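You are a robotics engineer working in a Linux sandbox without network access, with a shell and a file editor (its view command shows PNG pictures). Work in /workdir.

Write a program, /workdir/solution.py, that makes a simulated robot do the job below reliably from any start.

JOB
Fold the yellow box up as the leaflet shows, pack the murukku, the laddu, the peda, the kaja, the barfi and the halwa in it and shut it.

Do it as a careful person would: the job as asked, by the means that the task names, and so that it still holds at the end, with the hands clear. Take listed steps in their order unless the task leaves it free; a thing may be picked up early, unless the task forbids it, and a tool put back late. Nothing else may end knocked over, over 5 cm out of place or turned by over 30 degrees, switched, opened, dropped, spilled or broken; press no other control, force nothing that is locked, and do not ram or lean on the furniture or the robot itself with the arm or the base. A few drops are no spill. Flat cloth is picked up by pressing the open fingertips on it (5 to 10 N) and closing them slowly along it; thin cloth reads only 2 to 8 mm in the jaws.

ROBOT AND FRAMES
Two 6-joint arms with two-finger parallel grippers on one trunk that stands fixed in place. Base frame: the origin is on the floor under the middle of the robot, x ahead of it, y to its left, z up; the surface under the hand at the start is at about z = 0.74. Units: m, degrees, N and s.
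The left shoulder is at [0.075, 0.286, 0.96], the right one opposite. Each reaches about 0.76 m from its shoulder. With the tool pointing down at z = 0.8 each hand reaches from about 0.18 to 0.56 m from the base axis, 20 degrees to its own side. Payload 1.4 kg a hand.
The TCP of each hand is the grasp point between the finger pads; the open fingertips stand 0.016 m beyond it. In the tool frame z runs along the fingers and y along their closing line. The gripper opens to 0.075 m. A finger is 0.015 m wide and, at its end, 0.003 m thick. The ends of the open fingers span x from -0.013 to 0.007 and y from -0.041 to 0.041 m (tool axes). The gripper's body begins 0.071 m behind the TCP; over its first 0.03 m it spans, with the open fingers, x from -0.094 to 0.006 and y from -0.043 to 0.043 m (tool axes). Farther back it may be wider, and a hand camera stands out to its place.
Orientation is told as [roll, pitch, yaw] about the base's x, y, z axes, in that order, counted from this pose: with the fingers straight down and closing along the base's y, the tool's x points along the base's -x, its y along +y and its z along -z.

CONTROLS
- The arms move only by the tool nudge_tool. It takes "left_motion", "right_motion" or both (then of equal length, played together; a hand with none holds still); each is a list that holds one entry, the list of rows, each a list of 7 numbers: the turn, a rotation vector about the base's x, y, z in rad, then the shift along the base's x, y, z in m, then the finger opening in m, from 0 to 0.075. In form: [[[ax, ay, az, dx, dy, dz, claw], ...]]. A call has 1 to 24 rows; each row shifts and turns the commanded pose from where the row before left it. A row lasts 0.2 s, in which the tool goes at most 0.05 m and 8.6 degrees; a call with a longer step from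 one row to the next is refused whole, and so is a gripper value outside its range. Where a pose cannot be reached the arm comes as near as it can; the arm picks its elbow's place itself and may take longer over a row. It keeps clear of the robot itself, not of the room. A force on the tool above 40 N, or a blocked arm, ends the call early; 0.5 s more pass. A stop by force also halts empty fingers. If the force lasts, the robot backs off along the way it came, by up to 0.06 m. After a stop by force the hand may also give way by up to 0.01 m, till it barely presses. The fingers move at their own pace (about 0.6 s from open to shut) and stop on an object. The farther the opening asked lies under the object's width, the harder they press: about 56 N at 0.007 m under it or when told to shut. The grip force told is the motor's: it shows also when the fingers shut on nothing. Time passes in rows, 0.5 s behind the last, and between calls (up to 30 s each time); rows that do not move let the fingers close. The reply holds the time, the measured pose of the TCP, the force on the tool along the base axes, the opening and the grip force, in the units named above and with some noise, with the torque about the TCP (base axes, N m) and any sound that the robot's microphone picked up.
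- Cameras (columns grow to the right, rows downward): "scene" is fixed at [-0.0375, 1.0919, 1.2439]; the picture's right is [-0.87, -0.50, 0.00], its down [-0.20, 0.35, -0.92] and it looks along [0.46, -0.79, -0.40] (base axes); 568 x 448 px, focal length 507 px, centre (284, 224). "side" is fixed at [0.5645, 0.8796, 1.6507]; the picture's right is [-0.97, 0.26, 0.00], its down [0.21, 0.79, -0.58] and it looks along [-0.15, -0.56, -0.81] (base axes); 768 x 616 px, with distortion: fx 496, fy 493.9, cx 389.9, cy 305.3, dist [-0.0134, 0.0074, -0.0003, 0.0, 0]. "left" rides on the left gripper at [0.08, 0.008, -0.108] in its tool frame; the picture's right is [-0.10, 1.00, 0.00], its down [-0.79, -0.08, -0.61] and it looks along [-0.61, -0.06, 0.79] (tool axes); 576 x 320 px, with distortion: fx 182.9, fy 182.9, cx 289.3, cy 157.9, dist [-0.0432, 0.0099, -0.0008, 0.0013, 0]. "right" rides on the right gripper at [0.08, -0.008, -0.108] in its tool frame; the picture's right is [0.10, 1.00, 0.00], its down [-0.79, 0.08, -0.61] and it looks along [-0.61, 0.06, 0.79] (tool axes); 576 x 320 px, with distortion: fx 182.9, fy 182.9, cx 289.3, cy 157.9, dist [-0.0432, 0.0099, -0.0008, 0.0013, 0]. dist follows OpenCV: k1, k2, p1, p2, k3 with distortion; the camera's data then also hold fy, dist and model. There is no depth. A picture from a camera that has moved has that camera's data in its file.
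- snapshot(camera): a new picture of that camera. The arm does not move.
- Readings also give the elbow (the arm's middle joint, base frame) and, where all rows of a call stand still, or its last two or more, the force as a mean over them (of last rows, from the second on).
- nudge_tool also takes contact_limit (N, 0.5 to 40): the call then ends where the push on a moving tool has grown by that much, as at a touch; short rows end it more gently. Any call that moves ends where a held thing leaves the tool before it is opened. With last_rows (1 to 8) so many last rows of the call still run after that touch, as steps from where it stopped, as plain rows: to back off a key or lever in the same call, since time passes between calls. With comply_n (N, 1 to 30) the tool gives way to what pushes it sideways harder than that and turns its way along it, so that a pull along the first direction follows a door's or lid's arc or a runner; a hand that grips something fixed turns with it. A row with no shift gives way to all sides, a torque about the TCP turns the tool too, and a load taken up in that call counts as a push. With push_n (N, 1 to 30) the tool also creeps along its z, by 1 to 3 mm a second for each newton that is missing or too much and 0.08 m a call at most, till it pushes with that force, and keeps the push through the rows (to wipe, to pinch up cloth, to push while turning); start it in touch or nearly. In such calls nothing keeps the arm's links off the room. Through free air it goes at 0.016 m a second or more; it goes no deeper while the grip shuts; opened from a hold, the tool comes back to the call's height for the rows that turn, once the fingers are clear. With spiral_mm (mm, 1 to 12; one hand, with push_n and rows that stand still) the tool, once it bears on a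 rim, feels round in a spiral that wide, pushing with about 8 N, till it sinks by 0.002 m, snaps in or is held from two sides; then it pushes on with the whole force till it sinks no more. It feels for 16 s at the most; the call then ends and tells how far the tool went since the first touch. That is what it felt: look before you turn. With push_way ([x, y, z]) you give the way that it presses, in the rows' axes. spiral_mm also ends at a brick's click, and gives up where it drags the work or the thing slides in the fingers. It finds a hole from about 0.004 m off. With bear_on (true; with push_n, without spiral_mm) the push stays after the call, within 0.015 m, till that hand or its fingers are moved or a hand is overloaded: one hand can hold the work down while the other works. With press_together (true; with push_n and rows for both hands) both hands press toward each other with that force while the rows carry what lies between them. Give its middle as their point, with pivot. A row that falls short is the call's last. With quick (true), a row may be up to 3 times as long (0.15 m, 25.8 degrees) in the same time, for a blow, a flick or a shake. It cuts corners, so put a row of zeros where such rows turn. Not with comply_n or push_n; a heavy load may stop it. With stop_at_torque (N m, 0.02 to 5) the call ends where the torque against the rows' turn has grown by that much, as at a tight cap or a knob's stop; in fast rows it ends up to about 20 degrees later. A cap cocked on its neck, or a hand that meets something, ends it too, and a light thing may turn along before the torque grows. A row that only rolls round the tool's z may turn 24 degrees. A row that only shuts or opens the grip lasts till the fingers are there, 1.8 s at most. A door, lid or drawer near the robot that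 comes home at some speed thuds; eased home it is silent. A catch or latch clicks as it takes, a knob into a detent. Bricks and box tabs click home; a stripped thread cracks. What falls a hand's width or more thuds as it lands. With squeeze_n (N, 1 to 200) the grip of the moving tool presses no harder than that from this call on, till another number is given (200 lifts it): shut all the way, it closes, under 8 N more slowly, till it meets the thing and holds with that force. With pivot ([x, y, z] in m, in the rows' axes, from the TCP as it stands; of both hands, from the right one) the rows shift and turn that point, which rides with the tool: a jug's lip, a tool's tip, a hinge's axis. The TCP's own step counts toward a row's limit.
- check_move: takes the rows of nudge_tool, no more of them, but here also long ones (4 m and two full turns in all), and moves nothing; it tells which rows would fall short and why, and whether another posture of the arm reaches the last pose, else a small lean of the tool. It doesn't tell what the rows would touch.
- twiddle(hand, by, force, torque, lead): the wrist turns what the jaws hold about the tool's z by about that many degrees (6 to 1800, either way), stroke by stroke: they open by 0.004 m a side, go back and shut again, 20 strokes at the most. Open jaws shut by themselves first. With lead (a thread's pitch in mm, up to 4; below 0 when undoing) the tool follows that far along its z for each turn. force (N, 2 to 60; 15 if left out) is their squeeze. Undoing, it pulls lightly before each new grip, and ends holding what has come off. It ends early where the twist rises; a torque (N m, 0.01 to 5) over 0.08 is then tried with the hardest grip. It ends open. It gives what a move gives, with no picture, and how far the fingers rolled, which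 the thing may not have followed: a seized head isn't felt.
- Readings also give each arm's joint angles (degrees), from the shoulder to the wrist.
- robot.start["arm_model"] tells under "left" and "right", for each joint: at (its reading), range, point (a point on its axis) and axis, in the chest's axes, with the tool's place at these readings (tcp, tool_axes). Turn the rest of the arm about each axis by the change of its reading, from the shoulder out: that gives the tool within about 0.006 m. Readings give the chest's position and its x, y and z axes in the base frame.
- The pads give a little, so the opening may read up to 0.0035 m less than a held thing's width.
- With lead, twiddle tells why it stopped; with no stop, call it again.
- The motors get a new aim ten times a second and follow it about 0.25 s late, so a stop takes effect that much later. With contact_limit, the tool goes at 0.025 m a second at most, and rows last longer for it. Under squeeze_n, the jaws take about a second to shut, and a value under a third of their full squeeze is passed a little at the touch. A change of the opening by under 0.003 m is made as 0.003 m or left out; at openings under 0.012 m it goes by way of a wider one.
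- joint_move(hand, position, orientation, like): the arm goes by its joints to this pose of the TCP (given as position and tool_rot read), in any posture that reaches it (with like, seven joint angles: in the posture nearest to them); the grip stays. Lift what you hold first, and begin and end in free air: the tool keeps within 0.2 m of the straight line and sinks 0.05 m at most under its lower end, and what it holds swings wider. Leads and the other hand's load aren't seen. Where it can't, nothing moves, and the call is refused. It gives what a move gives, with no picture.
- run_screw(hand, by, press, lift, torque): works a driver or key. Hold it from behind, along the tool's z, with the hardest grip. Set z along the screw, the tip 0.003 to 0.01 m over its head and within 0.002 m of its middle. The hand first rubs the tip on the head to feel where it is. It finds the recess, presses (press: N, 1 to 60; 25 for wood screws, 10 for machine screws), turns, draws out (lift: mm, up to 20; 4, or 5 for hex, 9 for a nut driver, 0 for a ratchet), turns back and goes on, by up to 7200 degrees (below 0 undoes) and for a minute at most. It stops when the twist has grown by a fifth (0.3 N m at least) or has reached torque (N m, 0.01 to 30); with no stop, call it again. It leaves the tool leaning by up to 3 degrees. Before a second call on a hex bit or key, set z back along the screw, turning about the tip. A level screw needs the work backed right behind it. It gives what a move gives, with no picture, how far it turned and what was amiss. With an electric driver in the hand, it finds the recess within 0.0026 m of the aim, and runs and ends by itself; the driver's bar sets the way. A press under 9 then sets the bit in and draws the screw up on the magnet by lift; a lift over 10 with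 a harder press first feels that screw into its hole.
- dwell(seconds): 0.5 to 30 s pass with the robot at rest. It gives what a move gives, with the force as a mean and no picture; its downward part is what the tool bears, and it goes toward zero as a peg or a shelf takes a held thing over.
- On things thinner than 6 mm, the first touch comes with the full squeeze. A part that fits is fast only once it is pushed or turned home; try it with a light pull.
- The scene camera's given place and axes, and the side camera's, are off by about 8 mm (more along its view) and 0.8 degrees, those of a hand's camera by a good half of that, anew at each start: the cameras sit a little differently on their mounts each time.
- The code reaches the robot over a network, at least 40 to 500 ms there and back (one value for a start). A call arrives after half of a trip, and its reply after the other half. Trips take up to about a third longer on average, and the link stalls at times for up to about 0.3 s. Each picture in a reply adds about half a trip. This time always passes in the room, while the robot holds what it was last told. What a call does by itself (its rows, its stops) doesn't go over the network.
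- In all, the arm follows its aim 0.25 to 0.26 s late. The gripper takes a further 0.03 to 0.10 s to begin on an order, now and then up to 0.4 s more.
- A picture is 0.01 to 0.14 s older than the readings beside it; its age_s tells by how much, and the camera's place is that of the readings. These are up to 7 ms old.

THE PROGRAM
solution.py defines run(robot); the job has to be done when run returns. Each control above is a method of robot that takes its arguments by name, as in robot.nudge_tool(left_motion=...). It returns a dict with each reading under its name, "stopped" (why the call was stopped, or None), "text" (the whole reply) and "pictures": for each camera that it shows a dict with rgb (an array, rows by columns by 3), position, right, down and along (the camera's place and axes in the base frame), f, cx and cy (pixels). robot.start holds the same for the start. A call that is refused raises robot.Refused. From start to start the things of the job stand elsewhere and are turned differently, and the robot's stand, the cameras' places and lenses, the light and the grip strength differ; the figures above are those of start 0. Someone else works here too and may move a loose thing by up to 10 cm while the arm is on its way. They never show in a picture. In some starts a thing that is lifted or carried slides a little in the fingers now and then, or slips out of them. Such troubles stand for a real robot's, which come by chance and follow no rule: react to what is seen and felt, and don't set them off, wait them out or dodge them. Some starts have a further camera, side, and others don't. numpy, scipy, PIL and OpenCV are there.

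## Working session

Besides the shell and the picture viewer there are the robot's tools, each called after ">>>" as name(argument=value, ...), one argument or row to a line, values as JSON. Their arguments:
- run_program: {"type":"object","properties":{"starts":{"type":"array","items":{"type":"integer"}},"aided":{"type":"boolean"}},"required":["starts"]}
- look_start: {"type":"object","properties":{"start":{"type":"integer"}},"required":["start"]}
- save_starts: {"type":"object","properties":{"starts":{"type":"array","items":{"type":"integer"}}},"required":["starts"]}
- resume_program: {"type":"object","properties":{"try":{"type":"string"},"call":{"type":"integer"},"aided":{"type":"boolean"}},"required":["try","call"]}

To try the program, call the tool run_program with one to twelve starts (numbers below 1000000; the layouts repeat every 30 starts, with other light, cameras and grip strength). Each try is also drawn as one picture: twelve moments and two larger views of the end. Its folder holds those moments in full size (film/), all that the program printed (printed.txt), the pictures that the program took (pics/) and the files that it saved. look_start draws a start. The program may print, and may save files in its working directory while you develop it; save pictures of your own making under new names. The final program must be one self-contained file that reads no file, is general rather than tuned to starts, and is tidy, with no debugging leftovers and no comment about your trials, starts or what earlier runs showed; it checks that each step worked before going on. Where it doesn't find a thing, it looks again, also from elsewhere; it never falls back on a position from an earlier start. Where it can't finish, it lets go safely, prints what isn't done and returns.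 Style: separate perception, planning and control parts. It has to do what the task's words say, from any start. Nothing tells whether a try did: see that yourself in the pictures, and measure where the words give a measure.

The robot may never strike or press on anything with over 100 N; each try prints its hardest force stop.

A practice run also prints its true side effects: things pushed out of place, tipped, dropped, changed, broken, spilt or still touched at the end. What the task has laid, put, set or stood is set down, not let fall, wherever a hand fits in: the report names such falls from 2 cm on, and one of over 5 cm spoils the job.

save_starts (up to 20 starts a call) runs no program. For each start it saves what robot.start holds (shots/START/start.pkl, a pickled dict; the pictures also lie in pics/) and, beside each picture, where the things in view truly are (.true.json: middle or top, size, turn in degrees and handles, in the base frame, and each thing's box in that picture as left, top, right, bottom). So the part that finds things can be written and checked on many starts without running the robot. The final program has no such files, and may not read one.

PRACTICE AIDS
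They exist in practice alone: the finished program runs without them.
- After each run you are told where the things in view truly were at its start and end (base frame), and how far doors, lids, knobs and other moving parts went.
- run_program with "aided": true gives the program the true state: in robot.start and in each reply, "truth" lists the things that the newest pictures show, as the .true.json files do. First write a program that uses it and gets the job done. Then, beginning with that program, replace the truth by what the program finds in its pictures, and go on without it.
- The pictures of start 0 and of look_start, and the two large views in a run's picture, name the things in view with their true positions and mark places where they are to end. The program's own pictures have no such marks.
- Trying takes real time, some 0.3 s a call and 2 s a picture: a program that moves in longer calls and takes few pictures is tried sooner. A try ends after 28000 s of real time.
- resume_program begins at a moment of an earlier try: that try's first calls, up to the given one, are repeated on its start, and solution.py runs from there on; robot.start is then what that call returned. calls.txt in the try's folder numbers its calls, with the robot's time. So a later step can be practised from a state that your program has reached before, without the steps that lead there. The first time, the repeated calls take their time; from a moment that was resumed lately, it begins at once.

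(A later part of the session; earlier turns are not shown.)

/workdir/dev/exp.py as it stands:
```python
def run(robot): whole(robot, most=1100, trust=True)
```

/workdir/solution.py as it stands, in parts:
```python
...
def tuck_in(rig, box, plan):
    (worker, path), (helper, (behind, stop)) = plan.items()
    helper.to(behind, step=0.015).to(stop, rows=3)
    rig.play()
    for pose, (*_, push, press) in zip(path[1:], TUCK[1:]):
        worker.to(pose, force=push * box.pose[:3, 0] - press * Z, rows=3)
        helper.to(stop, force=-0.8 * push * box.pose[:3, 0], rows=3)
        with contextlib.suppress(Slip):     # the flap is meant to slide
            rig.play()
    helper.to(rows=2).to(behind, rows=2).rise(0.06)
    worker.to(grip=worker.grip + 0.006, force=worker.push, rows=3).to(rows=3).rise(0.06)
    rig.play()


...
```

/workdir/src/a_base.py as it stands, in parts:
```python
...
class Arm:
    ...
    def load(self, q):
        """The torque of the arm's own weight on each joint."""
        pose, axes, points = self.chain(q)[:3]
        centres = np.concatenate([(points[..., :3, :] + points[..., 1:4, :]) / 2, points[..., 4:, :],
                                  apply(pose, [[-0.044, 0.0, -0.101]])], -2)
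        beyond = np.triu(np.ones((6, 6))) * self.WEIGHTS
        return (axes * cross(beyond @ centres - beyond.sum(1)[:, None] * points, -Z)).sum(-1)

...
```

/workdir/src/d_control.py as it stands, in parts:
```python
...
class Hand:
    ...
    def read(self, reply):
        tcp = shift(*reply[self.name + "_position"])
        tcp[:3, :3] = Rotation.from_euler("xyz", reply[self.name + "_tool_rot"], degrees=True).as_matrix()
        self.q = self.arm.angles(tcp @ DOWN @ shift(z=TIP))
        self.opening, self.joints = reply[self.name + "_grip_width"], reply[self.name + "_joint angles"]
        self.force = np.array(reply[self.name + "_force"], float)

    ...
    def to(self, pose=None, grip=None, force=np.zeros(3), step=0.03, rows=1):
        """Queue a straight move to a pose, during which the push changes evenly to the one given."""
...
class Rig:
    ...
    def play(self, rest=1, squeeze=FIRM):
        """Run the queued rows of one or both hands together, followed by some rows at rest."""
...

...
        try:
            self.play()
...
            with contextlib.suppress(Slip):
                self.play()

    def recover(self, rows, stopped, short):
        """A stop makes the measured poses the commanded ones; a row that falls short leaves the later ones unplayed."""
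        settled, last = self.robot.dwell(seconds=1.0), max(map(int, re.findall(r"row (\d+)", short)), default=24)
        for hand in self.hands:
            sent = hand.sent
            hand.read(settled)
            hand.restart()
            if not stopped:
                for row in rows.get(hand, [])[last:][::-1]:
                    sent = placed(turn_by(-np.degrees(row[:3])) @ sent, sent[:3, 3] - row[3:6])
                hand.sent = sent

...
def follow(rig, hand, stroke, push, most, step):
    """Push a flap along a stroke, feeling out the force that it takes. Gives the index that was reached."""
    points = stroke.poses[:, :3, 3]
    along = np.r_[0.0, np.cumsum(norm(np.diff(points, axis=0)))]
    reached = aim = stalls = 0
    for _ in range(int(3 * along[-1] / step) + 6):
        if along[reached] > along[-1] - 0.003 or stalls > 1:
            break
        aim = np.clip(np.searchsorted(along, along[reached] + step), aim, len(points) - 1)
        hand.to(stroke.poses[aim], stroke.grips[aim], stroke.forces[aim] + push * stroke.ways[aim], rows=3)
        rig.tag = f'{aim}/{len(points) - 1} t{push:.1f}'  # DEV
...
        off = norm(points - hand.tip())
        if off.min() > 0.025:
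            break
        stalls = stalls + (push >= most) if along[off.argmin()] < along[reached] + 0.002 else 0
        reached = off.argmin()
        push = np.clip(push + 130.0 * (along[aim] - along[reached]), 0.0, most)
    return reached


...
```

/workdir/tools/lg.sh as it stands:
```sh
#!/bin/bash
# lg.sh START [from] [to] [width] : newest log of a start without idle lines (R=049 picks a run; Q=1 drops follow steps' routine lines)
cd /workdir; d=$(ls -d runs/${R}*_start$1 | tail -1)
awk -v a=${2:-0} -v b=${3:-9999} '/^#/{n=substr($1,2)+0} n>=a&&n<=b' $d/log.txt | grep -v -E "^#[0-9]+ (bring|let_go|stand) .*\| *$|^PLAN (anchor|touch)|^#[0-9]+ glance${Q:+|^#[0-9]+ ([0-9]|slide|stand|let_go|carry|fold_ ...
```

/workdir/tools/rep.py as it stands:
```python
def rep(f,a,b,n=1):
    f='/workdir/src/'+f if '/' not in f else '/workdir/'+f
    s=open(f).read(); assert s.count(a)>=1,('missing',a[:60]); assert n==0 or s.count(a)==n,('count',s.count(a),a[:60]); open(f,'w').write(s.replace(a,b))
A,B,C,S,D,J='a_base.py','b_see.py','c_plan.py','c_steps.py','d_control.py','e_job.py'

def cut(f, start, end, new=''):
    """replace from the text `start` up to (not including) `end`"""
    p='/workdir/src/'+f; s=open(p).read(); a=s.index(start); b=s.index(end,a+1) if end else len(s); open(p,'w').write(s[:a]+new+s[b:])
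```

```bash
cd /workdir; python3 - <<'E'
exec(open('/workdir/tools/rep.py').read())
rep(D,'''    def recover(self, rows, stopped, short):''','''    def push_on(self):
        """Play rows in which card is meant to slide along the jaws, which the robot may take for a lost load."""
        wanted = {hand: (hand.goal(), hand.push) for hand in self.hands}
        try:
            self.play()
        except Slip:
            for hand, (goal, push) in wanted.items():
                hand.to(goal, force=push, rows=3)
            with contextlib.suppress(Slip):
                self.play()

    def recover(self, rows, stopped, short):''')
rep(D,'''t{push:.1f}'  # DEV
        rig.play()
        off = norm''','''t{push:.1f}'  # DEV
        rig.push_on()
        off = norm''')
rep(D,'''        with contextlib.suppress(Slip):     # the flap is meant to slide
            rig.play()
''','''        rig.push_on()
''')
E
grep -h "left the tool" runs/067_*/log.txt | cut -c1-60 | head -20; Q=1 R=067 tools/lg.sh 18 31 76 200 | grep -v "bring"; echo; R=067 tools/lg.sh 18 112 123 200; echo;  R=067 tools/lg.sh 18 298 345 200 | grep -v "bring\|retreat"
```

```text
#685 STOP tuck_in stopped in row 1 (left hand): the held thi
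#535 STOP tuck_in stopped in row 5 (left hand): the held thi
#626 STOP tuck_in stopped in row 5 (left hand): the held thi
#489 STOP pick stopped in row 5 (right hand): the held thing
#489 FAIL stopped in row 5 (right hand): the held thing left
#348 STOP 219/219 t2.8 stopped in row 4 (left hand): the hel
#348 FAIL stopped in row 4 (left hand): the held thing left 
#377 STOP 106/106 t8.0 stopped in row 4 (left hand): the hel
#377 FAIL stopped in row 4 (left hand): the held thing left 
#45 LOOK 289/290 372,242,0 e 0,0,0 
PLAN raise the right side r6:-0.27 l31:0.91 gap 34
PLAN slide the box l0:1.00 r0:0.96 gap 156
#56 LOOK 287/290 368,251,0 e 0,-1,1 
PLAN raise the right side r6:-0.18 l32:0.91 gap 39
#72 STOP raise_side stopped in row 13 (left hand): the force on the tool passed its limit at 40 N (the readings are from after the stop); the commanded pose is now the measured one | 368,250,-1
#72 FAIL stopped in row 13 (left hand): the force on the tool passed its limit at 40 N (the readings are from after the stop); th
#73 retreat l 8,23,5 e -3,-1,-1 F 1,0,1 r -25,-149,7 e -1,2,1 F -1,-1,0
#74 retreat l 9,51,59 e 2,-1,-4 F -1,-1,-1
#75 retreat r -53,-152,60 e 1,1,-1 F 2,2,0

#112 139 crease 8.2 r -15,-65,28 e 1,-4,5 F 0,-7,9 | rbe=-15 rfe=-15 rs=142
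#113 140 crease 9.4 r -15,-65,28 e 1,-3,5 F 0,-4,11 | rbe=-20 rfe=-20 rs=144
#114 141 crease 10.6 r -15,-65,28 e 1,-3,4 F 0,-6,9 | rbe=-25 rfe=-25 rs=145
#115 143 crease 11.8 r -15,-65,28 e 1,-2,3 F 2,-5,10 | rbe=-28 rfe=-28 rs=147
#116 144 crease 13.0 r -15,-65,28 e 0,-2,3 F 1,-7,12 | rbe=-29 rfe=-29
#117 144 crease 14.2 r -15,-65,28 e 1,0,2 F 1,-5,12 | rbe=-40 rfe=-40 rs=150
#118 147 crease 15.4 r -15,-65,28 e 1,2,-1 F 3,-5,9 | rbe=-62 rfe=-62 rs=156
#119 152 crease 16.6 r -15,-65,28 e 2,2,-3 F 2,-6,9 | rbe=-70 rfe=-70 rs=158
#121 STOP 154 crease 17.8 row 2 (row 2: the arm would meet the robot's body; short by 0.003 m and 0.0 degrees) | rbe=-72 rfe=-72 rs=159
#121 FAIL row 2 (row 2: the arm would meet the robot's body; short by 0.003 m and 0.0 degrees)
#122 retreat l -40,26,3 e 0,-1,2 F 1,1,3 r -16,-60,21 e 3,-4,4 F -1,1,4 | rbe=-61 rfe=-61 rs=154
#123 retreat l -40,53,56 e 1,-1,-1 F 0,-1,-1 | rbe=-55 rfe=-54 rs=153

#298 LOOK 375/411 376,233,3 e 0,0,0 ls=84(-2) lbe=94(-3)
#298 DONE fold the left back ear t=556 real=751 cpu=53
PLAN tip the box l 1 0.35
PLAN move the box l0:0.99 r21:0.94 gap 98
#302 carry l 89,91,36 e 6,0,3 F -2,4,1 r 78,-118,36 e -6,2,1 F -5,-6,0 | 461,216,-6 ls=92 rs=92
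#303 carry l 90,113,86 e 0,2,-2 F 0,0,-1 r 76,-140,86 e 2,2,1 F -1,-1,-2 | 461,217,-6
#307 LOOK 374/414 461,220,-6 e 0,0,0 ls=91(-1) rs=92(+0)
PLAN tip the box l 21 -0.46
PLAN move the box l0:0.99 r21:0.94 gap 97
#312 carry l -28,115,36 e -2,-1,-1 F 2,3,0 r -6,-94,36 e 7,-3,4 F -1,-6,0 | 446,222,0
#313 carry l -30,137,86 e 1,0,0 F 0,-1,-1 r -4,-116,86 e 2,3,1 F 0,1,-1
#317 LOOK 374/415 446,226,0 e 0,1,1 ls=91(-1) rs=92(+0)
PLAN tip the box l 21 -0.52
#322 tip_over l -99,66,13 e 0,-1,9 F -5,0,22 g2 | 425,225,2 t52 fw=52 lfe=88 ls=89 rs=85
#323 tip_over l -88,36,70 e -1,1,-1 F 1,0,-2 g34 | 451,222,1 fw=16 lfe=84 ls=90 rfe=74 rs=88
#327 LOOK 402/447 452,225,1 e 1,-1,0 fw=16(+0) ls=89(-1) lfe=83(-1) rs=88(+0) rfe=74(-0)
#327 FAIL the front wall still lies flat, or an ear has come undone
#333 LOOK 372/387 450,226,1 e -1,1,0 
PLAN fold the right front ear r231:0.86 l139:0.98 gap 35
PLAN move the box l0:0.99 r21:0.94 gap 107
#338 carry l -28,111,36 e 0,0,1 F 3,2,1 r -31,-98,36 e 0,-5,1 F 3,-1,0 | 421,224,-1 fw=12 ls=91 rs=89
#339 carry l -28,133,86 e 1,2,0 F -1,1,-1 r -31,-120,86 e 1,3,1 F -1,0,0 | fw=16 rs=88
#343 LOOK 399/416 421,227,-1 e 0,0,0 ls=89(-1) rs=88(+0)
PLAN fold the right front ear r231:0.87 l139:0.98 gap 34
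```

```bash
cd /workdir; sed -n '/^def crease_side/,/^def fold_ear/p' src/d_control.py; sed -n '/^def rocking/,/^def ear_angles/p' src/c_steps.py;  sed -n '/    def places/,/    def lift_lid/p' src/c_steps.py
```

```text
def crease_side(rig, box, name, hand, stroke, bend):
    """Press a side that leans far over down to this angle."""
    for push in np.arange(7.0, 24.0, 1.2):
        if bent_to(box, name, hand) > bend or hand.force[2] > 21.0:
            break
        hand.to(stroke.poses[-1], force=push * stroke.ways[-1], rows=2)
        rig.tag = f'{bent_to(box, name, hand):.0f} crease {push:.1f}'  # DEV
        rig.play()
    note('bent', round(bent_to(box, name, hand)), 'for', round(bend))  # DEV


def raise_side(rig, box, name, bend, plan):
    """Ratchet a side up by its edge, then bend it so far over that it springs back to upright."""
    (worker, path), (helper, (hold,)) = plan.items()
    stand(rig, {worker: path[0], helper: hold})
    level = shift(z=np.clip(worker.tip()[2] - path[0, 2, 3], -0.003, 0.003))
    box, path = box.at(level @ box.pose), level @ path
    out, first = box.frame(name, 0.0)[:3, 0], max(0.0, box.angles[name] - 2.0)
    for _ in range(6):
        last = 32.0 + 2.6 * first if first < 17.0 else 125.0 if first < 55.0 else 150.0
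        poses, _, forces, _ = stroke = side_stroke(box, name, path[3 if first < 4.0 else -1], first, last)
        seat, *rocks = path[1:4] if first < 4.0 else poses[:1]
        down = -np.interp(first, (12.0, 20.0), (5.0, 0.0)) * Z
        worker.to(shift(*(0.006 * out)) @ seat, force=down, step=0.008, rows=3).to(seat, force=down, rows=3)
        helper.to(hold, force=-PIN * Z, rows=len(worker.rows)).to(force=forces[0] * [-0.65, -0.65, 0.0] - PIN * Z, rows=6)
        worker.to(force=forces[0] + down, rows=6)
        if rocks: rig.play()  # DEV
        for pose in rocks:
            worker.to(force=forces[0] + down / 2, rows=2).to(pose, force=worker.push, rows=8)
            rig.play()  # DEV
        worker.to(force=worker.push)  # DEV
        rig.play()
        slid = out @ (seat[:3, 3] - worker.tip()) - 0.003
        if slid > 0.022:
            break
        if slid > 0.003 and first < 30.0:
            box, path, poses[:] = box.at(shift(*(-slid * out)) @ box.pose), shift(*(-slid * out)) @ path, shift(*(-slid * out)) @ poses
        reached = follow(rig, worker, stroke, *((5.0, 9.0, 0.01) if last < 90.0 else (5.0, 7.0, 0.014)))
        if first + reached > 128.0:
            crease_side(rig, box, name, worker, stroke, bend)
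        for k in range(reached, max(0, int(80.0 - first)), -14):
            worker.to(poses[k])
        worker.to(placed(poses[0], [*(poses[0, :2, 3] + 0.016 * out[:2]), max(worker.goal()[2, 3], worker.tip()[2])]), rows=5)
        helper.to(force=-HOLD * Z, rows=4)
        rig.play()
        if not first + 3.0 < sprung(first + reached) < 69.0:
            break
        first = sprung(first + reached)
    worker.rise(0.04)
    let_go(rig, helper)


def fold_ear(rig, box, name, last, plan):
def rocking(box, name, along):
    """Shut fingers that stand on the table lift a flat side's edge with one corner and turn the other one, below it, to it."""
    side = side_of(name)
    axes = box.pose @ leaning(np.array([0.0, 17.0, 17.0]), -side * np.array([1.0, 1.0, 4.0]), -side * np.array([8.0, 8.0, -6.0]))
    return placed(axes, apply(box.frame(name, 0.0), [0.0555, -side * along, -CARD / 2]) + bulge(axes, -Z) * Z)


def side_stroke(box, name, axes, first, last):
    """Shut fingers press against a side's free edge and take it from one angle to another."""
    angles = np.arange(first, last + 0.5)
    flap, depth = box.frame(name, angles), np.interp(first, (4, 17, 45, 60), (0.003, 0.015, 0.015, 0.009))
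    points = (apply(flap, [0.0515, 0.0, -CARD / 2]) + (inverse(box.pose) @ axes)[..., 0, 3:] * box.pose[:3, 0]
              - depth * np.where(angles[:, None] < 90, Z, flap[:, :3, 0]))
    inward = np.interp(angles, (10, 25, 50, 80, 100), (13.0, 10.5, 4.0, 2.0, 0.5))
    ways = flap[:, :3, 2] * np.minimum(1.0, (angles - first) / (12 + 0.6 * first))[:, None]
    poses = placed(axes, points + 0.004 * box.frame(name, 0.0)[:3, 0] + bulge(axes, -Z) * Z)
    return Stroke(poses, ways, -inward[:, None] * flap[:, :3, 0], 0.0 * angles)


def ear_angles(box, name, last):
    def places(self, box, x, reluctance):
        """Poses for the box about this far ahead and just clear of the tray, best first. Its own pose is among them."""
        def gaps(poses):
            shape = Box(poses, box.angles if box.angles["left side"] > 60.0 else {})
            balls = np.pad(shape.edges(slice(None, None, 3))[0], ((0, 0), (0, 0), (0, 1)))
            beside = np.where(balls[..., 2] < TABLE_Z + 0.045, balls[..., 1] - self.tray_edge, 1.0)
            return np.min([beside] + [block.gaps(balls) for block in self.fixed], (0, 2))

        ys, rated = np.arange(0.0, 0.4, 0.004), []
        for ahead, yaw in itertools.product((0.0, -0.015, 0.015, -0.03, 0.03), (0.0, -10.0, 10.0)):
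            poses = shift(x + ahead, ys, TABLE_Z) @ turn(Z, yaw)
            rated += list(poses[gaps(poses) > 0.026][:13:6])
        rated += [box.pose] * bool(gaps(box.pose[None])[0] > 0.0)
        return sorted(rated, key=lambda pose: abs(pose[0, 3] - x) / 0.015 + abs(pose[1, 3]) / 0.03 + abs(bearing(*pose[:2, 0])) / 7.0
                      - reluctance * (pose is box.pose) + 4.0 * self.hands[0].variety * DICE.random())[:24]

    def views(self, box, targets, wish):
        """Poses from which the cameras see their targets. The wish gives the left hand's lean, yaw and distance."""
        ahead, left, yaw, distance = grid(*(value + step * np.arange(-2, 3) for value, step in zip(wish, (10, 10, 20))),
                                          wish[3] * np.array([1.0, 1.2, 1.4]))
        costs = ((ahead - wish[0]) ** 2 + (left - wish[1]) ** 2 + (yaw - wish[2]) ** 2 / 4) / 600 + 2.0 * distance / wish[3]
        options = []
        for hand, target in zip(self.hands, targets):
            sight = hand.arm.eye[:3, 3] + np.outer(distance, unit([-0.36, 0.0, 1.0]))
            poses = shift(*target) @ leaning(ahead, hand.side * left, hand.side * yaw) @ shift(*-sight.T)
            options.append(Options(hand, np.stack([poses, shift(z=-0.03) @ poses], 1), costs, self.blocks(box)))
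        return {hand: path[0] for hand, path in best_pair([options, options[::-1]], "look").items()}

    def slide(self, box, target):
        """Both hands stand on the flat card and slide it."""
        options = []
        for hand in self.hands:
            spots = [(u, 0.05) for u in (-0.06, -0.02, 0.02, 0.06)]
            if box.angles[hand.name + " side"] < 3.0:
                spots = [(-0.12, 0.075), (-0.04, 0.12), (0.02, 0.12)]
            poses, costs = press_poses(box.pose, np.array(spots) * [1, hand.side])
            costs += 3.0 * np.abs(apply(inverse(box.pose), poses[:, :3, 3])[:, 0] - 0.02)
            free = Options(hand, poses[:, None], costs, self.blocks(box), keep=500)
            paths = np.concatenate([free.paths, target @ inverse(box.pose) @ free.paths], 1)
            options.append(Options(hand, paths, 1.0 - free.scores, self.blocks()))
        return best_pair([options, options[::-1]], "slide the box")

    def carry(self, box, target):
        """Both hands come in from the sides, take the box between them and go out again at the target."""
        options, move = [], target @ inverse(box.pose)
        ahead, left, yaw = grid((0, 12, 24, 34, 42), (8, 16, 24), (-60, -30, 0, 30, 60))
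        for hand in self.hands:
            inward = -hand.side * box.pose[:3, 1]
            axes = box.pose @ leaning(ahead, -hand.side * left, yaw)
            touch = placed(axes, apply(box.pose, [0.0, hand.side * 0.098, 0.036]) - bulge(axes, inward) * inward)
            aside = shift(*(-0.022 * inward)) @ touch
            options.append(Options(hand, np.stack([aside, touch, move @ touch, move @ aside], 1), 1.0 + axes[:, 2, 2], self.blocks()))
        return best_pair([options], "move the box")

    def with_hold(self, box, stroke, costs, force, touched, spots, swept=()):
        """Options for one hand to make one of the stroke's paths and for the other to hold the floor down on one of the spots."""
        holds, awkward = press_poses(box.pose, spots)
        return [(Options(worker, stroke.poses, costs, self.blocks(box, touched), stroke.grips, force),
                 Options(helper, holds[:, None], awkward, [*self.blocks(box), *swept], force=-HOLD * Z)) for worker, helper in self.pairs]

    def raise_side(self, box, name):
        side, ahead, choices = side_of(name), np.arange(0.0, 31.0, 5.0), []
        for along in (-0.015, -0.05):
            stroke = side_stroke(box, name, (box.pose @ shift(along) @ leaning(ahead, -2.0 * side))[:, None], 0.0, 140.0)
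            stroke = Stroke(stroke.poses[:, SIDE_KEYS], *(part[SIDE_KEYS] for part in stroke[1:]))
            stroke.poses[:, 1:4] = rocking(box, name, along)
            stroke.poses[:, 0] = shift(*(0.007 * side * box.pose[:3, 1])) @ stroke.poses[:, 1]
            spots = [(along + offset, -side * 0.025) for offset in (-0.025, 0.0, 0.025)]
            choices += self.with_hold(box, stroke, ahead / 60 - 8.0 * along, 6.0 * stroke.ways + stroke.forces, (name,), spots)
        return best_pair(choices, "raise the " + name)

    def fold_ear(self, box, name, last):
        """The fingers lean outward and turn along with the ear by some share of its angle."""
        side, angles = side_of(name), ear_angles(box, name, last)
        ahead, left, yaw, share = (column[:, None] for column in grid((0, 12, 24, 34), range(6, 31, 6), range(-150, 151, 25), (0.0, 0.3, 0.6)))
        axes = box.pose @ leaning(ahead, -side * left, yaw - share * box.frame(name)[2, 1] * np.clip(angles - 60.0, -60.0, 60.0))
        stroke = ear_stroke(box, name, axes, angles)
        costs = 3.0 * (1.0 + axes[:, 0, 2, 2]) + jam_risk(box, name, stroke.poses, angles)
        spots = [(u, -side * v) for u in (-0.06, -0.02, 0.02, 0.06) for v in (0.02, 0.05)]
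        return best_pair(self.with_hold(box, stroke, costs, 2.0 * stroke.ways, (name, Box.PARENT[name]), spots), "fold the " + name)

    def tip_over(self, box):
        """One hand takes the box by a front ear and tips it over the front wall's hinge."""
        hinge, options = box.frame("front wall", 0.0), []
        moves = hinge @ turn(Y, np.linspace(0.0, 50.0, 11)) @ inverse(hinge)
        pinches = np.concatenate([box.frame(hand.name + " front ear") @ pinch_poses(
            [(r, -hand.side * 0.017) for r in (0.03, 0.044)], hand.side * 90 + np.arange(-45, 46, 15)) for hand in self.hands])
        for hand in self.hands:
            free = Options(hand, pinches[:, None] @ shift(z=np.array([0.0, -0.06])), np.zeros(len(pinches)), self.blocks(box), 0.034)
            costs = 0.5 * (3.0 + free.paths[:, 0, 2, 2]) - free.scores
            options.append(Options(hand, moves @ free.paths[:, :1], costs, self.blocks(), force=-6.0 * Z))
        return best_one(options, "tip the box")

    def roll_front(self, box):
        left, yaw, across = grid((-8, -4, 0, 4, 8), (-90, 90), (-0.054, -0.024, 0.0, 0.024, 0.054))
        axes = (box.pose @ shift(y=across) @ leaning(2.0, left, yaw))[:, None]
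        stroke = front_stroke(box, axes, [(0, 0, 0, 0, 0, 0, 0)] + ROLL, 0.0)
        stroke.poses[:, 0, :3, 3] -= 0.012 * box.pose[:3, 0]
        stroke.poses[:, 200:, 2, 3] += 0.012
        spots = [(u, v) for u in (0.005, 0.035) for v in (-0.065, -0.045, -0.025, 0.025, 0.045, 0.065)]
        swept = [panel_block(box.folded({"front wall": 90.0, "wall top": top}), "inner wall") for top in range(-15, 106, 20)]
        return best_pair(self.with_hold(box, stroke, np.abs(left) / 12 + np.abs(across), 3.5 * stroke.ways + stroke.forces,
                                        FRONT + ("left front ear", "right front ear"), spots, swept), "roll the front wall")

    def lift_lid(self, box, target):
```

```bash
cd /workdir; R=067 tools/lg.sh 18 31 72 200 | grep -v "bring"; echo; R=067 tools/lg.sh 10 56 71 200 | grep -v bring; echo; R=067 tools/lg.sh 10 131 143 200; echo; R=067 tools/lg.sh 10 238 244 200; echo;  R=067 tools/lg.sh 17 241 249 200; R=067 tools/lg.sh 17 625 631 200; echo; R=067 tools/lg.sh 19 303 313 200 | grep -v bring
```

```text
#36 slide l -39,102,3 e 7,-1,-1 F 4,1,6 r -17,-138,5 e 3,1,-1 F 4,2,6 | 378,240,-1
#37 slide l -39,102,3 e -8,-4,-1 F 2,0,4 r -17,-138,5 e -1,0,-1 F 3,1,7 | 372,239,0
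#38 slide l -39,102,3 e -11,-5,-1 F 1,-1,3 r -17,-138,5 e -1,0,-1 F 3,1,5 | 371,239,0
#39 slide l -39,102,3 e -11,-5,-1 F -2,-1,2 r -17,-138,5 e -1,0,-1 F 5,3,6
#40 slide l -39,102,3 e -2,0,-1 F -2,-1,2 r -17,-138,5 e -1,0,-1 F 3,2,5 | 372,239,0
#41 slide l -39,101,73 e 0,1,1 F -1,-1,-1 r -17,-138,75 e 0,1,2 F 0,0,-1
#45 LOOK 289/290 372,242,0 e 0,0,0 
PLAN raise the right side r6:-0.27 l31:0.91 gap 34
PLAN slide the box l0:1.00 r0:0.96 gap 156
#51 slide l 13,134,3 e 2,-3,-1 F 3,-3,8 r 13,-106,5 e 0,-3,1 F -2,-5,6 | 368,248,0
#52 slide l 13,134,73 e 1,-1,-2 F 0,0,-1 r 13,-106,75 e 3,0,0 F 0,0,-1
#56 LOOK 287/290 368,251,0 e 0,-1,1 
PLAN raise the right side r6:-0.18 l32:0.91 gap 39
#62 raise_side l 10,25,5 e -1,-1,-2 F 0,10,17 r -15,-152,1 e -3,-1,0 F 2,-12,0
#63 raise_side r -15,-152,3 e -5,-1,1 F 3,-7,3 | rs=3
#64 raise_side r -15,-152,3 e -6,-1,-1 F 3,-8,2 | rs=4
#65 raise_side r -15,-152,3 e -6,-1,-1 F 2,-7,1
#66 12/32 t5.0 r -15,-151,11 e -5,2,0 F 0,-8,-5 | rs=13
#67 24/32 t5.0 r -15,-148,21 e -3,-1,-5 F 1,-10,-3 | rs=19
#68 30/32 t5.7 r -15,-146,26 e -3,-2,-6 F 1,-8,-4 | rs=23
#69 32/32 t6.5 r -15,-145,28 e -4,1,1 F 0,-8,-3 | rs=35
#70 raise_side l 10,25,5 e -2,0,-2 F -2,-3,10 r -15,-168,29 e 2,6,2 F 2,2,0 | rs=17
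#72 STOP raise_side stopped in row 13 (left hand): the force on the tool passed its limit at 40 N (the readings are from after the stop); the commanded pose is now the measured one | 368,250,-1
#72 FAIL stopped in row 13 (left hand): the force on the tool passed its limit at 40 N (the readings are from after the stop); th

#56 LOOK 278/279 379,246,5 e 0,0,1 rs=0(+0) rfe=-0(-0) rbe=-0
PLAN raise the right side r4:-0.45 l55:0.94 gap 22
#62 raise_side l -50,25,5 e -1,-1,0 F 0,11,20 r -50,-152,0 e -4,1,6 F -4,-15,0 | rs=5
#63 raise_side r -50,-152,2 e -4,2,2 F 2,-8,2 | rs=3
#64 raise_side r -50,-152,2 e -4,1,1 F 3,-8,3
#65 raise_side r -50,-152,2 e -4,1,1 F 1,-7,2
#66 12/32 t5.0 r -50,-151,10 e -4,4,1 F 0,-9,-3 | rs=11
#67 26/32 t4.8 r -50,-147,22 e -1,0,-7 F 1,-9,-4 | rs=16
#68 31/32 t5.6 r -50,-145,26 e -2,-1,-7 F 1,-9,-3 | rs=20
#70 STOP 32/32 t6.5 stopped in row 4 (right hand): the arm was blocked (hand on something outside); the commanded pose is now the measured one | rs=10
#70 FAIL stopped in row 4 (right hand): the arm was blocked (hand on something outside); the commanded pose is now the measured o
#71 retreat l -50,25,5 e 0,-1,0 F 1,0,3 r -52,-144,27 e 0,1,1 F -1,-2,-1

#133 LOOK 323/329 379,247,5 e -1,0,0 rs=87(-1) rfe=-15(-1) rbe=-14(+0)
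#133 DONE raise the right side t=236 real=336 cpu=23
PLAN raise the left side l0:0.69 r238:0.93 gap 28
#136 STOP bring row 8 (row 8: the arm can't take that pose from this posture; short by 0.015 m and 6.0 degrees)
#136 FAIL row 8 (row 8: the arm can't take that pose from this posture; short by 0.015 m and 6.0 degrees)
#138 STOP retreat row 1 (row 1: the arm can't take that pose from this posture; short by 0.018 m and 2.0 degrees)
#139 retreat l -10,162,121 e 2,-1,1 F 0,0,-2
#141 STOP retreat row 2 (row 2: the arm can't take that pose from this posture; short by 0.025 m and 2.0 degrees)
#142 retreat r -9,-81,151 e -5,-13,-9 F 2,4,1

#238 7/27 t1.5 r -92,-59,36 e 5,3,5 F -2,-4,1 | rfe=96
#239 16/27 t0.6 r -62,-64,35 e -1,2,2 F -4,-3,-1 | rfe=128 rs=79
#240 23/27 t0.9 r -47,-76,31 e -5,1,0 F 0,1,1 | rfe=154 rs=78
#241 27/27 t1.3 r -41,-85,29 e -6,-3,0 F 2,3,1 | rfe=168 rs=74
#243 STOP fold_ear row 10 (row 10: the arm would meet the other arm; short by 0.014 m and 0.0 degrees) | rfe=92
#243 FAIL row 10 (row 10: the arm would meet the other arm; short by 0.014 m and 0.0 degrees)
#244 retreat l 19,47,1 e 0,-1,2 F 2,0,3 r -91,-59,87 e 2,2,-4 F 1,1,0

#243 LOOK 370/396 362,84,0 e 0,0,0 ls=89(-1) lfe=-32(-1) lbe=-30(+1)
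#243 DONE raise the left side t=462 real=647 cpu=37
PLAN fold the right front ear r153:-0.11 l196:1.00 gap 31
PLAN slide the box l3:0.98 r6:0.96 gap 35
#246 STOP bring row 3 (row 3: the arm would meet the other arm; short by 0.008 m and 3.0 degrees)
#246 FAIL row 3 (row 3: the arm would meet the other arm; short by 0.008 m and 3.0 degrees)
#248 STOP retreat row 1 (row 1: the arm would meet the other arm; short by 0.014 m and 5.0 degrees)
#249 retreat l 19,66,121 e -1,-1,-1 F 1,0,-0
#626 STOP tuck_in stopped in row 5 (left hand): the held thing left the tool; the commanded pose is now the measured one | 344,41,0 bw=87 rbe=90 tf=91
#627 tuck_in l -62,40,61 e 3,0,-4 F -1,1,2 g36 r 100,0,30 e 0,1,2 F -3,-1,0 | bw=88 iw=98 tf=88
#628 tuck_in l -65,40,53 e 6,-1,2 F 1,1,7 g36 r 100,0,30 e 0,1,2 F -3,-1,0 | tf=87
#630 STOP tuck_in row 1 (row 1: the arm can't take that pose from this posture; short by 0.0 m and 4.0 degrees) | 342,41,0 wt=81
#630 FAIL row 1 (row 1: the arm can't take that pose from this posture; short by 0.0 m and 4.0 degrees)
#631 retreat l -59,39,55 e 5,-2,2 F 2,0,1 g62 r 100,1,31 e 3,2,5 F -1,-1,0 | 336,42,2 l=93

#307 tip_over l -95,-52,16 e 3,0,6 F 1,2,7 g2 | 426,170,-3 t50 fw=50 lfe=92 rfe=91
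#308 tip_over l -80,-21,68 e 0,-4,0 F -1,-1,-2 g34 | 465,159,-9 t3 fw=22 lfe=83 ls=90 rfe=87
#312 LOOK 268/421 474,160,-9 e 9,2,0 fw=19(-3) ls=87(-3) lfe=67(-16) rs=97(+6) rfe=84(-3)
#312 FAIL the front wall still lies flat, or an ear has come undone
#313 retreat l -109,57,138 e 2,1,0 F 0,1,-1 r -93,-52,136 e 2,1,3 F -2,-3,-1
```

```bash
cd /workdir; R=067 tools/lg.sh 9 509 535 200 | grep -v "bring\|retreat"; echo; R=067 tools/lg.sh 9 337 372 200 | grep -v bring; sed -n '/^def first_plan/,/^class Planner/p' src/c_steps.py; sed -n '/^class Options/,/^def route/p' src/c_plan.py
```

```text
#509 18 s3.3 l -21,89,66 e -3,-2,9 F -4,8,12 r -21,-89,66 e -1,2,8 F -2,-6,9 | 334,93,1 lw=96 rw=95
#510 lower_lid l -21,114,116 e 1,-2,1 F -1,0,-1 r -21,-114,116 e 0,3,0 F 0,0,0 | 335,93,1 ls=91 lw=88 l=59 rs=91 rw=89
#514 LOOK 215/357 300,83,9 e -2,10,0 bw=76 l=52(+7) tf=62(+0) lw=89(+25) rs=95(+5) rbe=83(-6) rw=89(+20)
PLAN lower the lid l0:0.90 r0:0.87 gap 121
PLAN move the box l0:0.95 r4:0.98 gap 29
#518 ALARM 254,60,11 true 34,-5,3
#518 FAIL the box is not where it was
#524 LOOK wide 75/385
#528 LOOK 185/296 280,87,7 e 17,0,1 bw=35 l=49(+22) tf=34(-28) lbe=102 lw=58(+1) rbe=112 rw=55(-3)
#528 FAIL the hands have no room, wherever the box lies
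#534 LOOK 179/310 262,86,6 e -2,0,0 l=46(+18) rbe=112(+24)
#534 FAIL the hands have no room, wherever the box lies

#337 LOOK 351/365 452,151,3 e 0,0,0 lbe=82(-3) rbe=86
#337 DONE roll the front wall over t=683 real=915 cpu=60
PLAN lift the lid r25:0.34 l142:0.51 gap 0
#342 lift_lid l -182,-46,29 e -4,4,0 F 1,-2,0 g9 | 348,136,1 t16
#344 lift_lid r 131,-139,19 e 1,-3,1 F -5,-1,2 | l=-1
#345 lift_lid l -172,-46,28 e 2,1,1 F -2,2,3 g9 | 359,135,2 iw=96 l=6 rw=3 wt=84
#346 20/110 t2.5 r 110,-137,61 e 0,-8,-6 F 4,-1,-3 | 360,138,2 rw=6
#347 38/110 t3.1 r 80,-136,90 e -1,-10,-3 F 4,-2,-2
#348 57/110 t3.4 r 41,-134,109 e -2,-11,-3 F 3,-3,0 | 359,138,2
#349 77/110 t3.4 r -5,-131,115 e -5,-9,-10 F 5,-3,0 | rbe=90 rw=8
#350 110/110 t2.5 r -51,-129,97 e 12,-7,2 F 4,-1,2 | 359,139,2 rw=10
#352 STOP 110/110 t4.0 row 1 (row 1: the arm would meet the other arm; short by 0.006 m and 1.0 degrees)
#352 FAIL row 1 (row 1: the arm would meet the other arm; short by 0.006 m and 1.0 degrees)
#353 retreat l -170,-43,29 e 1,1,0 F 0,0,-1 g55 r -40,-136,99 e 3,2,2 F 2,1,2 | 345,143,-5 iw=95 rbe=89 rw=2
#354 retreat l -168,-43,89 e -1,2,0 F 0,0,-1 g55 | l=28
#355 retreat r -62,-175,140 e 2,2,5 F 2,1,0 | 292,200,-32 bw=42 l=18 rbe=88 tf=-1
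#361 LOOK wide 27/266
#365 LOOK wide 69/408
#369 LOOK wide 328/353 297,232,-23 e -3,0,1 bw=39(-1) l=18(+0) lbe=85(-2) rbe=84(-4)
#369 DONE raise the back wall t=764 real=1053 cpu=90
PLAN crease the wings l74:0.46 r101:0.74 gap 20
#369 FAIL the hands have no room to move the box
#370 retreat l 109,29,183 e 0,0,0 F 1,0,0 r 172,-123,178 e -1,-2,-2 F -1,-1,0
#371 retreat l 89,48,236 e 2,0,1 F 0,-1,-1
#372 retreat r 172,-150,231 e -3,2,0 F 0,0,-1
def first_plan(poses, planning):
    """The first of these poses of the box for which a plan is found, and that plan."""
    for pose in poses:
        with contextlib.suppress(Failure):
            return pose, planning(pose)
    raise Failure("the hands have no room, wherever the box lies")


class Planner:
class Options:
    """Ways in which a hand could do one thing: paths of poses, rated by the free space round them."""

    def __init__(self, hand, paths, costs, blocks, opening=0.0, force=np.zeros(3), keep=150):
        count = paths.shape[1]
        some = np.arange(count) if count < 20 else np.linspace(0, count - 1, 9).round().astype(int)
        q = hand.arm.solve(paths[:, some])
        reached = np.flatnonzero(hand.arm.room(q).min(1) > 3.0)
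        postures = Postures(hand.arm, q[reached], np.broadcast_to(opening, count)[some], np.broadcast_to(force, (count, 3))[some])
        scores = merit(postures.slack(blocks).min(1)) - costs[reached] - hand.variety * DICE.random(len(reached))
        order = np.argsort(-scores)[:min(keep, np.isfinite(scores).sum())]
        self.hand, self.numbers, self.scores, self.postures = hand, reached[order], scores[order], postures[order]
        self.paths = paths[self.numbers]
        if os.environ.get('OPT'): print(hand.name, 'paths', len(paths), np.isfinite(costs).sum(), 'reached', len(reached), np.isfinite(costs[reached]).sum(), 'free', len(order), (postures.slack(blocks)[postures.slack(blocks).min(1).argmax()] * 1000).round() if len(reached) else q[hand.arm.room(q).min(1).argmax()][[0, -1]], file=sys.stdout)  # DEV


def best_one(choices, task):
    """The path that rates best among these options, under its hand."""
    best = max(choices, key=lambda options: options.scores.max(initial=-np.inf))
    if not len(best.scores):
        raise Failure("no hand has room to " + task)
    note(task, best.hand.name[0], best.numbers[0], round(best.scores[0], 2))  # DEV
    return {best.hand: best.paths[0]}


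def best_pair(choices, task):
    """Of pairs of options for the two hands, the two paths that go best together, each under its hand."""
    best, top = None, -np.inf
    for first, second in choices:
        for k, score in enumerate(first.scores[:25] if len(second.scores) else ()):
            if score + second.scores[0] + 1.0 <= top:
                break
            crossed = np.maximum(first.hand.side * (second.paths[:, 0, 1, 3] - first.paths[k, 0, 1, 3]), 0.0)
            totals = score + second.scores + merit(second.postures.slack_to(first.postures[k]).min(1), 0.025) - 10.0 * crossed
            if totals.max() > top:
                best, top = ((first, k), (second, totals.argmax())), totals.max()
    if best is None:
        raise Failure("the hands have no room to " + task)
    note(task, *[f'{o.hand.name[0]}{o.numbers[k]}:{o.scores[k]:.2f}' for o, k in best], f'gap {best[0][0].postures[best[0][1]].slack_to(best[1][0].postures[best[1][1]]).min() * 1000:.0f}')  # DEV
    return {options.hand: options.paths[k] for options, k in best}


def press_poses(pose, spots):
    """Poses of shut fingers that stand on these spots of the flat card, and how awkward each is."""
    ahead, left, yaw = grid((0, 15, 30, 42), (-40, -27, -14, 0, 14, 27, 40), (-100, -65, -30, 0, 30, 65, 100))
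    axes = (pose @ leaning(ahead, left, yaw))[:, None]
    points = apply(pose, np.c_[spots, np.full(len(spots), CARD)])
    poses = placed(axes, points + bulge(axes, -Z) * Z).reshape(-1, 4, 4)
    return poses, 0.8 * (1.0 + poses[:, 2, 2]) + np.repeat(np.abs(yaw), len(spots)) / 2000


def pinch_poses(spots, ways):
    """In a panel's frame, poses of jaws round it: their tips at one of the spots and pointing one of the ways."""
    spot, way, flip = grid(range(len(spots)), ways, (0, 180))
    r, t = np.array(spots)[spot.astype(int)].T
    return shift(r, t) @ turn(Z, way) @ turn(Y, 90.0) @ turn(Z, 90.0 + flip)


def route(arm, start, goal, opening, blocks, other, margin):
```

```bash
cd /workdir; python3 - <<'E'
exec(open('/workdir/tools/rep.py').read())
import subprocess
print(subprocess.run("grep -n -A2 'class Slip' src/c_plan.py; grep -n Slip src/*.py dev/*.py tools/*.py", shell=True, capture_output=True, text=True).stdout)
import re,glob
rows=[]
for f in sorted(glob.glob('runs/067_*/log.txt')):
    for l in open(f):
        m=re.match(r'#(\d+) LOOK (wide )?(\d+)/(\d+) (\S+) e (\S+)(.*)',l)
        if m:
            sh=int(m[3])/int(m[4]); e=[abs(int(x)) for x in m[6].split(',')]; errs=[abs(int(x)) for x in re.findall(r'\(([+-]\d+)\)',m[7])]
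            rows.append((sh,max(e[:2]),max(errs+[0]),f.split('/')[1][9:],l.strip()))
rows.sort()
print(len(rows))
for r in rows:
    if r[0]<0.76 or r[1]>5 or r[2]>9: print(f'{r[0]:.2f}',r[3],r[4][:150])
E
sed -n '/^def fit_box/,/^def find_tray/p' src/b_see.py
```

```text
10:class Slip(Failure):
11-    """A move ended because something slid between the fingers."""
12-
src/c_plan.py:10:class Slip(Failure):
src/d_control.py:152:                raise (Slip if "left the tool" in str(reply["stopped"]) else Failure)(reply["stopped"] or short)
src/d_control.py:159:        except Slip:
src/d_control.py:162:            with contextlib.suppress(Slip):

333
0.58 9 #534 LOOK 179/310 262,86,6 e -2,0,0 l=46(+18) rbe=112(+24)
0.59 19 #676 LOOK 162/273 350,121,8 e 1,8,-1 ls=99(+8) rs=78(-12)
0.60 9 #514 LOOK 215/357 300,83,9 e -2,10,0 bw=76 l=52(+7) tf=62(+0) lw=89(+25) rs=95(+5) rbe=83(-6) rw=89(+20)
0.62 9 #528 LOOK 185/296 280,87,7 e 17,0,1 bw=35 l=49(+22) tf=34(-28) lbe=102 lw=58(+1) rbe=112 rw=55(-3)
0.64 19 #312 LOOK 268/421 474,160,-9 e 9,2,0 fw=19(-3) ls=87(-3) lfe=67(-16) rs=97(+6) rfe=84(-3)
0.69 19 #319 LOOK 239/348 466,160,-9 e 1,1,0 lfe=67(-16) rs=99(+8)
0.69 9 #547 LOOK 226/326 262,85,6 e -2,-1,0 lbe=102(+16) rbe=113(+24)
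0.71 6 #577 LOOK 258/365 344,177,4 e 1,-1,0 bw=27 l=16 tf=65(+4) ls=90(-2) lbe=90 lw=78(+16) rs=90 rbe=85 rw=59
0.73 19 #687 LOOK 211/288 349,113,7 e -1,1,-1 rs=78(-12)
0.75 6 #598 LOOK 261/347 344,142,5 e 0,0,0
0.77 9 #554 LOOK 210/272 266,86,6 e 2,0,1 lbe=101(+16)
0.79 6 #587 LOOK 241/307 340,133,0 e 2,-1,0 ls=91(-1) lw=78(+16) rs=92
0.80 6 #563 LOOK 295/367 354,128,-16 e -1,1,0 bw=67 l=47(-19) tf=63(+2) lw=89(+3) rw=21(-64)
0.85 9 #541 LOOK 192/227 270,86,6 e 6,0,0
0.85 19 #666 LOOK 245/289 328,145,-8 e 0,1,-1 bw=58 l=35(-11) tf=67(+5) lw=59(-4) rw=56
0.88 8 #303 LOOK 355/405 450,17,13 e 1,-1,0 fw=18(+0) ls=88(-2) lfe=87(+1) rs=88(-2) rfe=100(+15)
0.88 15 #576 LOOK 288/328 349,1,-1 e -1,1,0 bw=90 l=103(+11) tf=92 lw=89(+1) rw=89(+1)
0.88 8 #314 LOOK 381/431 450,17,13 e 0,-1,0 ls=89(-2) rs=91(-0) rfe=99(+13)
0.91 8 #324 LOOK 381/420 444,40,-2 e 1,0,0 ls=90(-2) rs=91(-0) rfe=98(+12)
0.91 19 #329 LOOK 342/377 416,164,0 e 0,0,0 ls=89(-1) lfe=67(-16) rs=92(-0)
0.92 8 #357 LOOK 403/439 442,40,-2 e -2,0,0 fw=50(-0) wt=52(-3) iw=28(+6) lbe=83 rfe=98(+10) rbe=80(-7)
def fit_box(views, box, spreads, reaches, chosen=None, calibrate=False):
    """Fit the box's pose, the hinges that are given a spread and, if asked, the arms' errors to the pictures.

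    Gives the box and, for each edge sample, how often it should have shown and how often it did.
    """
    chosen = np.ones(len(Box.OWNERS), bool) if chosen is None else chosen
    arms = list(dict.fromkeys(view.arm for view in views)) if calibrate else []
    scale, start = np.r_[0.03, 0.03, 10.0, list(spreads.values())], box
    moved = np.transpose([np.ones(len(chosen))] * 3 + [Box.moved_by((name,)) for name in spreads])
    state = np.concatenate([0.0 * scale] + [(arm.errors - Arm.ERROR_MEAN) / Arm.ERROR_SPREAD for arm in arms]
                           + [view.wobble / WOBBLE for view in views])
    own, *slots = np.split(np.arange(len(state)), np.cumsum([len(scale)] + [17] * len(arms) + [6] * (len(views) - 1)))
    slots, sways = dict(zip(arms + views, slots)), {}
    for view in views:
        sways[view] = np.zeros((len(state), 6))
        sways[view][slots[view]] = twists(functools.partial(view.camera, view.arm.errors), view.wobble, WOBBLE)
        if calibrate:
            sways[view][slots[view.arm]] = twists(functools.partial(view.camera, wobble=view.wobble), view.arm.errors, Arm.ERROR_SPREAD)
    for reach in reaches:
        motions = np.r_[twists(lambda move: shift(*move[:2]) @ box.pose @ turn(Z, move[2]), np.zeros(3), scale[:3]),
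                        np.reshape([twists(lambda angle: box.frame(name, angle[0]), np.zeros(1), [spread]) for name, spread in spreads.items()], (-1, 6))]
        slopes, misses, due, shown = [], [], np.zeros(len(chosen)), np.zeros(len(chosen))
        for view in views:
            samples, points, across, offsets = match_edges(view, box, chosen, reach)
            pulls = np.c_[across, cross(points, across)] / norm(across)[:, None] ** 2
            slope = -pulls @ sways[view].T
            slope[:, own] = pulls @ motions.T * moved[samples]
            slopes.append(slope[np.isfinite(offsets)])
            misses.append(offsets[np.isfinite(offsets)])
            due[samples] += 1
            shown[samples] += np.abs(offsets) < 2.0
        slopes, misses, noise = np.concatenate(slopes), np.concatenate(misses), max(0.5, reach / 6)
        step = np.zeros(len(state))
        for width in (4.0, 3.0, 2.0, 1.0, 1.0, 1.0):
            weighted = slopes.T / (1.0 + ((misses - slopes @ step) / (noise * width)) ** 2) / (2.0 * noise) ** 2
            step = np.linalg.solve(weighted @ slopes + np.eye(len(state)), weighted @ misses - state)
        state = state + step
        x, y, yaw, *folds = state[own] * scale
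        box = Box(shift(x, y) @ start.pose @ turn(Z, yaw), start.angles | {name: start.angles[name] + fold for name, fold in zip(spreads, folds)})
        for arm in arms:
            arm.errors = Arm.ERROR_MEAN + Arm.ERROR_SPREAD * state[slots[arm]]
        for view in views:
            view.wobble = WOBBLE * state[slots[view]]
            view.settle()
    return box, due, shown


def search_box(views, box, chosen, reach):
    """The box's pose on a coarse grid round the one given that fits the pictures best."""
    chosen = chosen & (np.arange(len(chosen)) % 6 == 0)
    for step, count, slack in ((0.02, int(reach / 0.02), 12.0), (0.007, 3, 5.0)):
        x, y, yaw = grid(*[step * np.arange(-count, count + 1)] * 2, 350.0 * step * np.arange(-4, 5))
        poses = shift(x, y) @ box.pose @ turn(Z, yaw)
        box = box.at(poses[sum(outline_votes(view, box.at(poses), chosen, slack) for view in views).argmax()])
    return box


def search_angles(views, box, doubt):
    """The box with that row of a doubt's angles which fits the pictures best."""
    telling = Box.moved_by(doubt) & Box.moved_by(("left side", "right side", "tuck flap")) & (Box.SAMPLES[:, 1] > 0.01)
    return max((box.folded(dict(zip(doubt, row))) for row in zip(*doubt.values())),
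               key=lambda shape: sum(likeness(view, shape, telling) for view in views))


def find_box(views, box, doubts):
    """Find the box near where it should be, or else anywhere about. Gives None if the pictures don't fit.

    Each doubt gives, for some hinges, rows of angles that they may have.
    """
    doubted = [name for doubt in doubts for name in doubt]
    sure = ~Box.moved_by(doubted)
    best, top = None, 0.55
    for wide in (False, False, True, True)[::1 if doubts else 2]:
        found = fit_box(views, search_box(views, box, sure, 0.12) if wide else box, {}, (12, 8, 5, 3), sure)[0]
        for doubt in doubts:
            found = search_angles(views, found, doubt)
        box = found.at(box.pose)
        spreads = {name: 6.0 if name in doubted else 2.0 for name, angle in box.angles.items()
                   if (name in doubted or angle > 8.0) and name not in found.held()}
        found, due, shown = fit_box(views, found.folded(found.held()), spreads, (6, 4, 3, 3))
        if best is None: find_box.log = (wide, due, shown)  # DEV
        if shown.sum() > top * max(due.sum(), 70.0):
            find_box.log = (wide, due, shown)  # DEV
            best, top = found, shown.sum() / due.sum() + 0.02
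        if top > 0.82:
            break
    return best


def box_has_moved(views, box):
    """Whether pictures from close by speak against the box's pose."""
    found, due, shown = fit_box(views, box, {}, (12, 8, 5, 3))
    box_has_moved.log = (due.sum(), shown.sum(), norm(found.corners("floor") - box.corners("floor")).max() * 1000)  # DEV
    return due.sum() > 30 and (shown.sum() < 0.35 * due.sum() or norm(found.corners("floor") - box.corners("floor")).max() > 0.008)


def find_blank(views, box):
    """Find the flat blank and calibrate the arms on it. Gives the box and the share of its outline that fits."""
    box = search_box(views, box, Box.moved_by(("floor",)), 0.2)
    box, due, shown = fit_box(views, box, {}, (30, 24, 16, 10, 6, 4, 3, 3), calibrate=True)
    return box, shown.sum() / max(due.sum(), 100.0)


def patches(mask, least):
    """The outlines of the patches in a mask that are at least so many pixels wide, largest first."""
    mask = cv2.morphologyEx(mask.astype(np.uint8), cv2.MORPH_OPEN, cv2.getStructuringElement(cv2.MORPH_ELLIPSE, (least, least)))
    outlines = cv2.findContours(mask, cv2.RETR_EXTERNAL, cv2.CHAIN_APPROX_NONE)[0]
    return [outline[:, 0] for outline in sorted(outlines, key=cv2.contourArea, reverse=True)]


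def colour_share(views, colour, cells):
    """The share of the views of each cell in which it has that colour; nan where no view shows it."""
    seen = sum(view.sample(view.seen, cells) for view in views)
    return sum(view.sample(view.coloured(colour), cells) for view in views) / np.where(seen > 0.0, seen, np.nan)


def find_tray(views):
```

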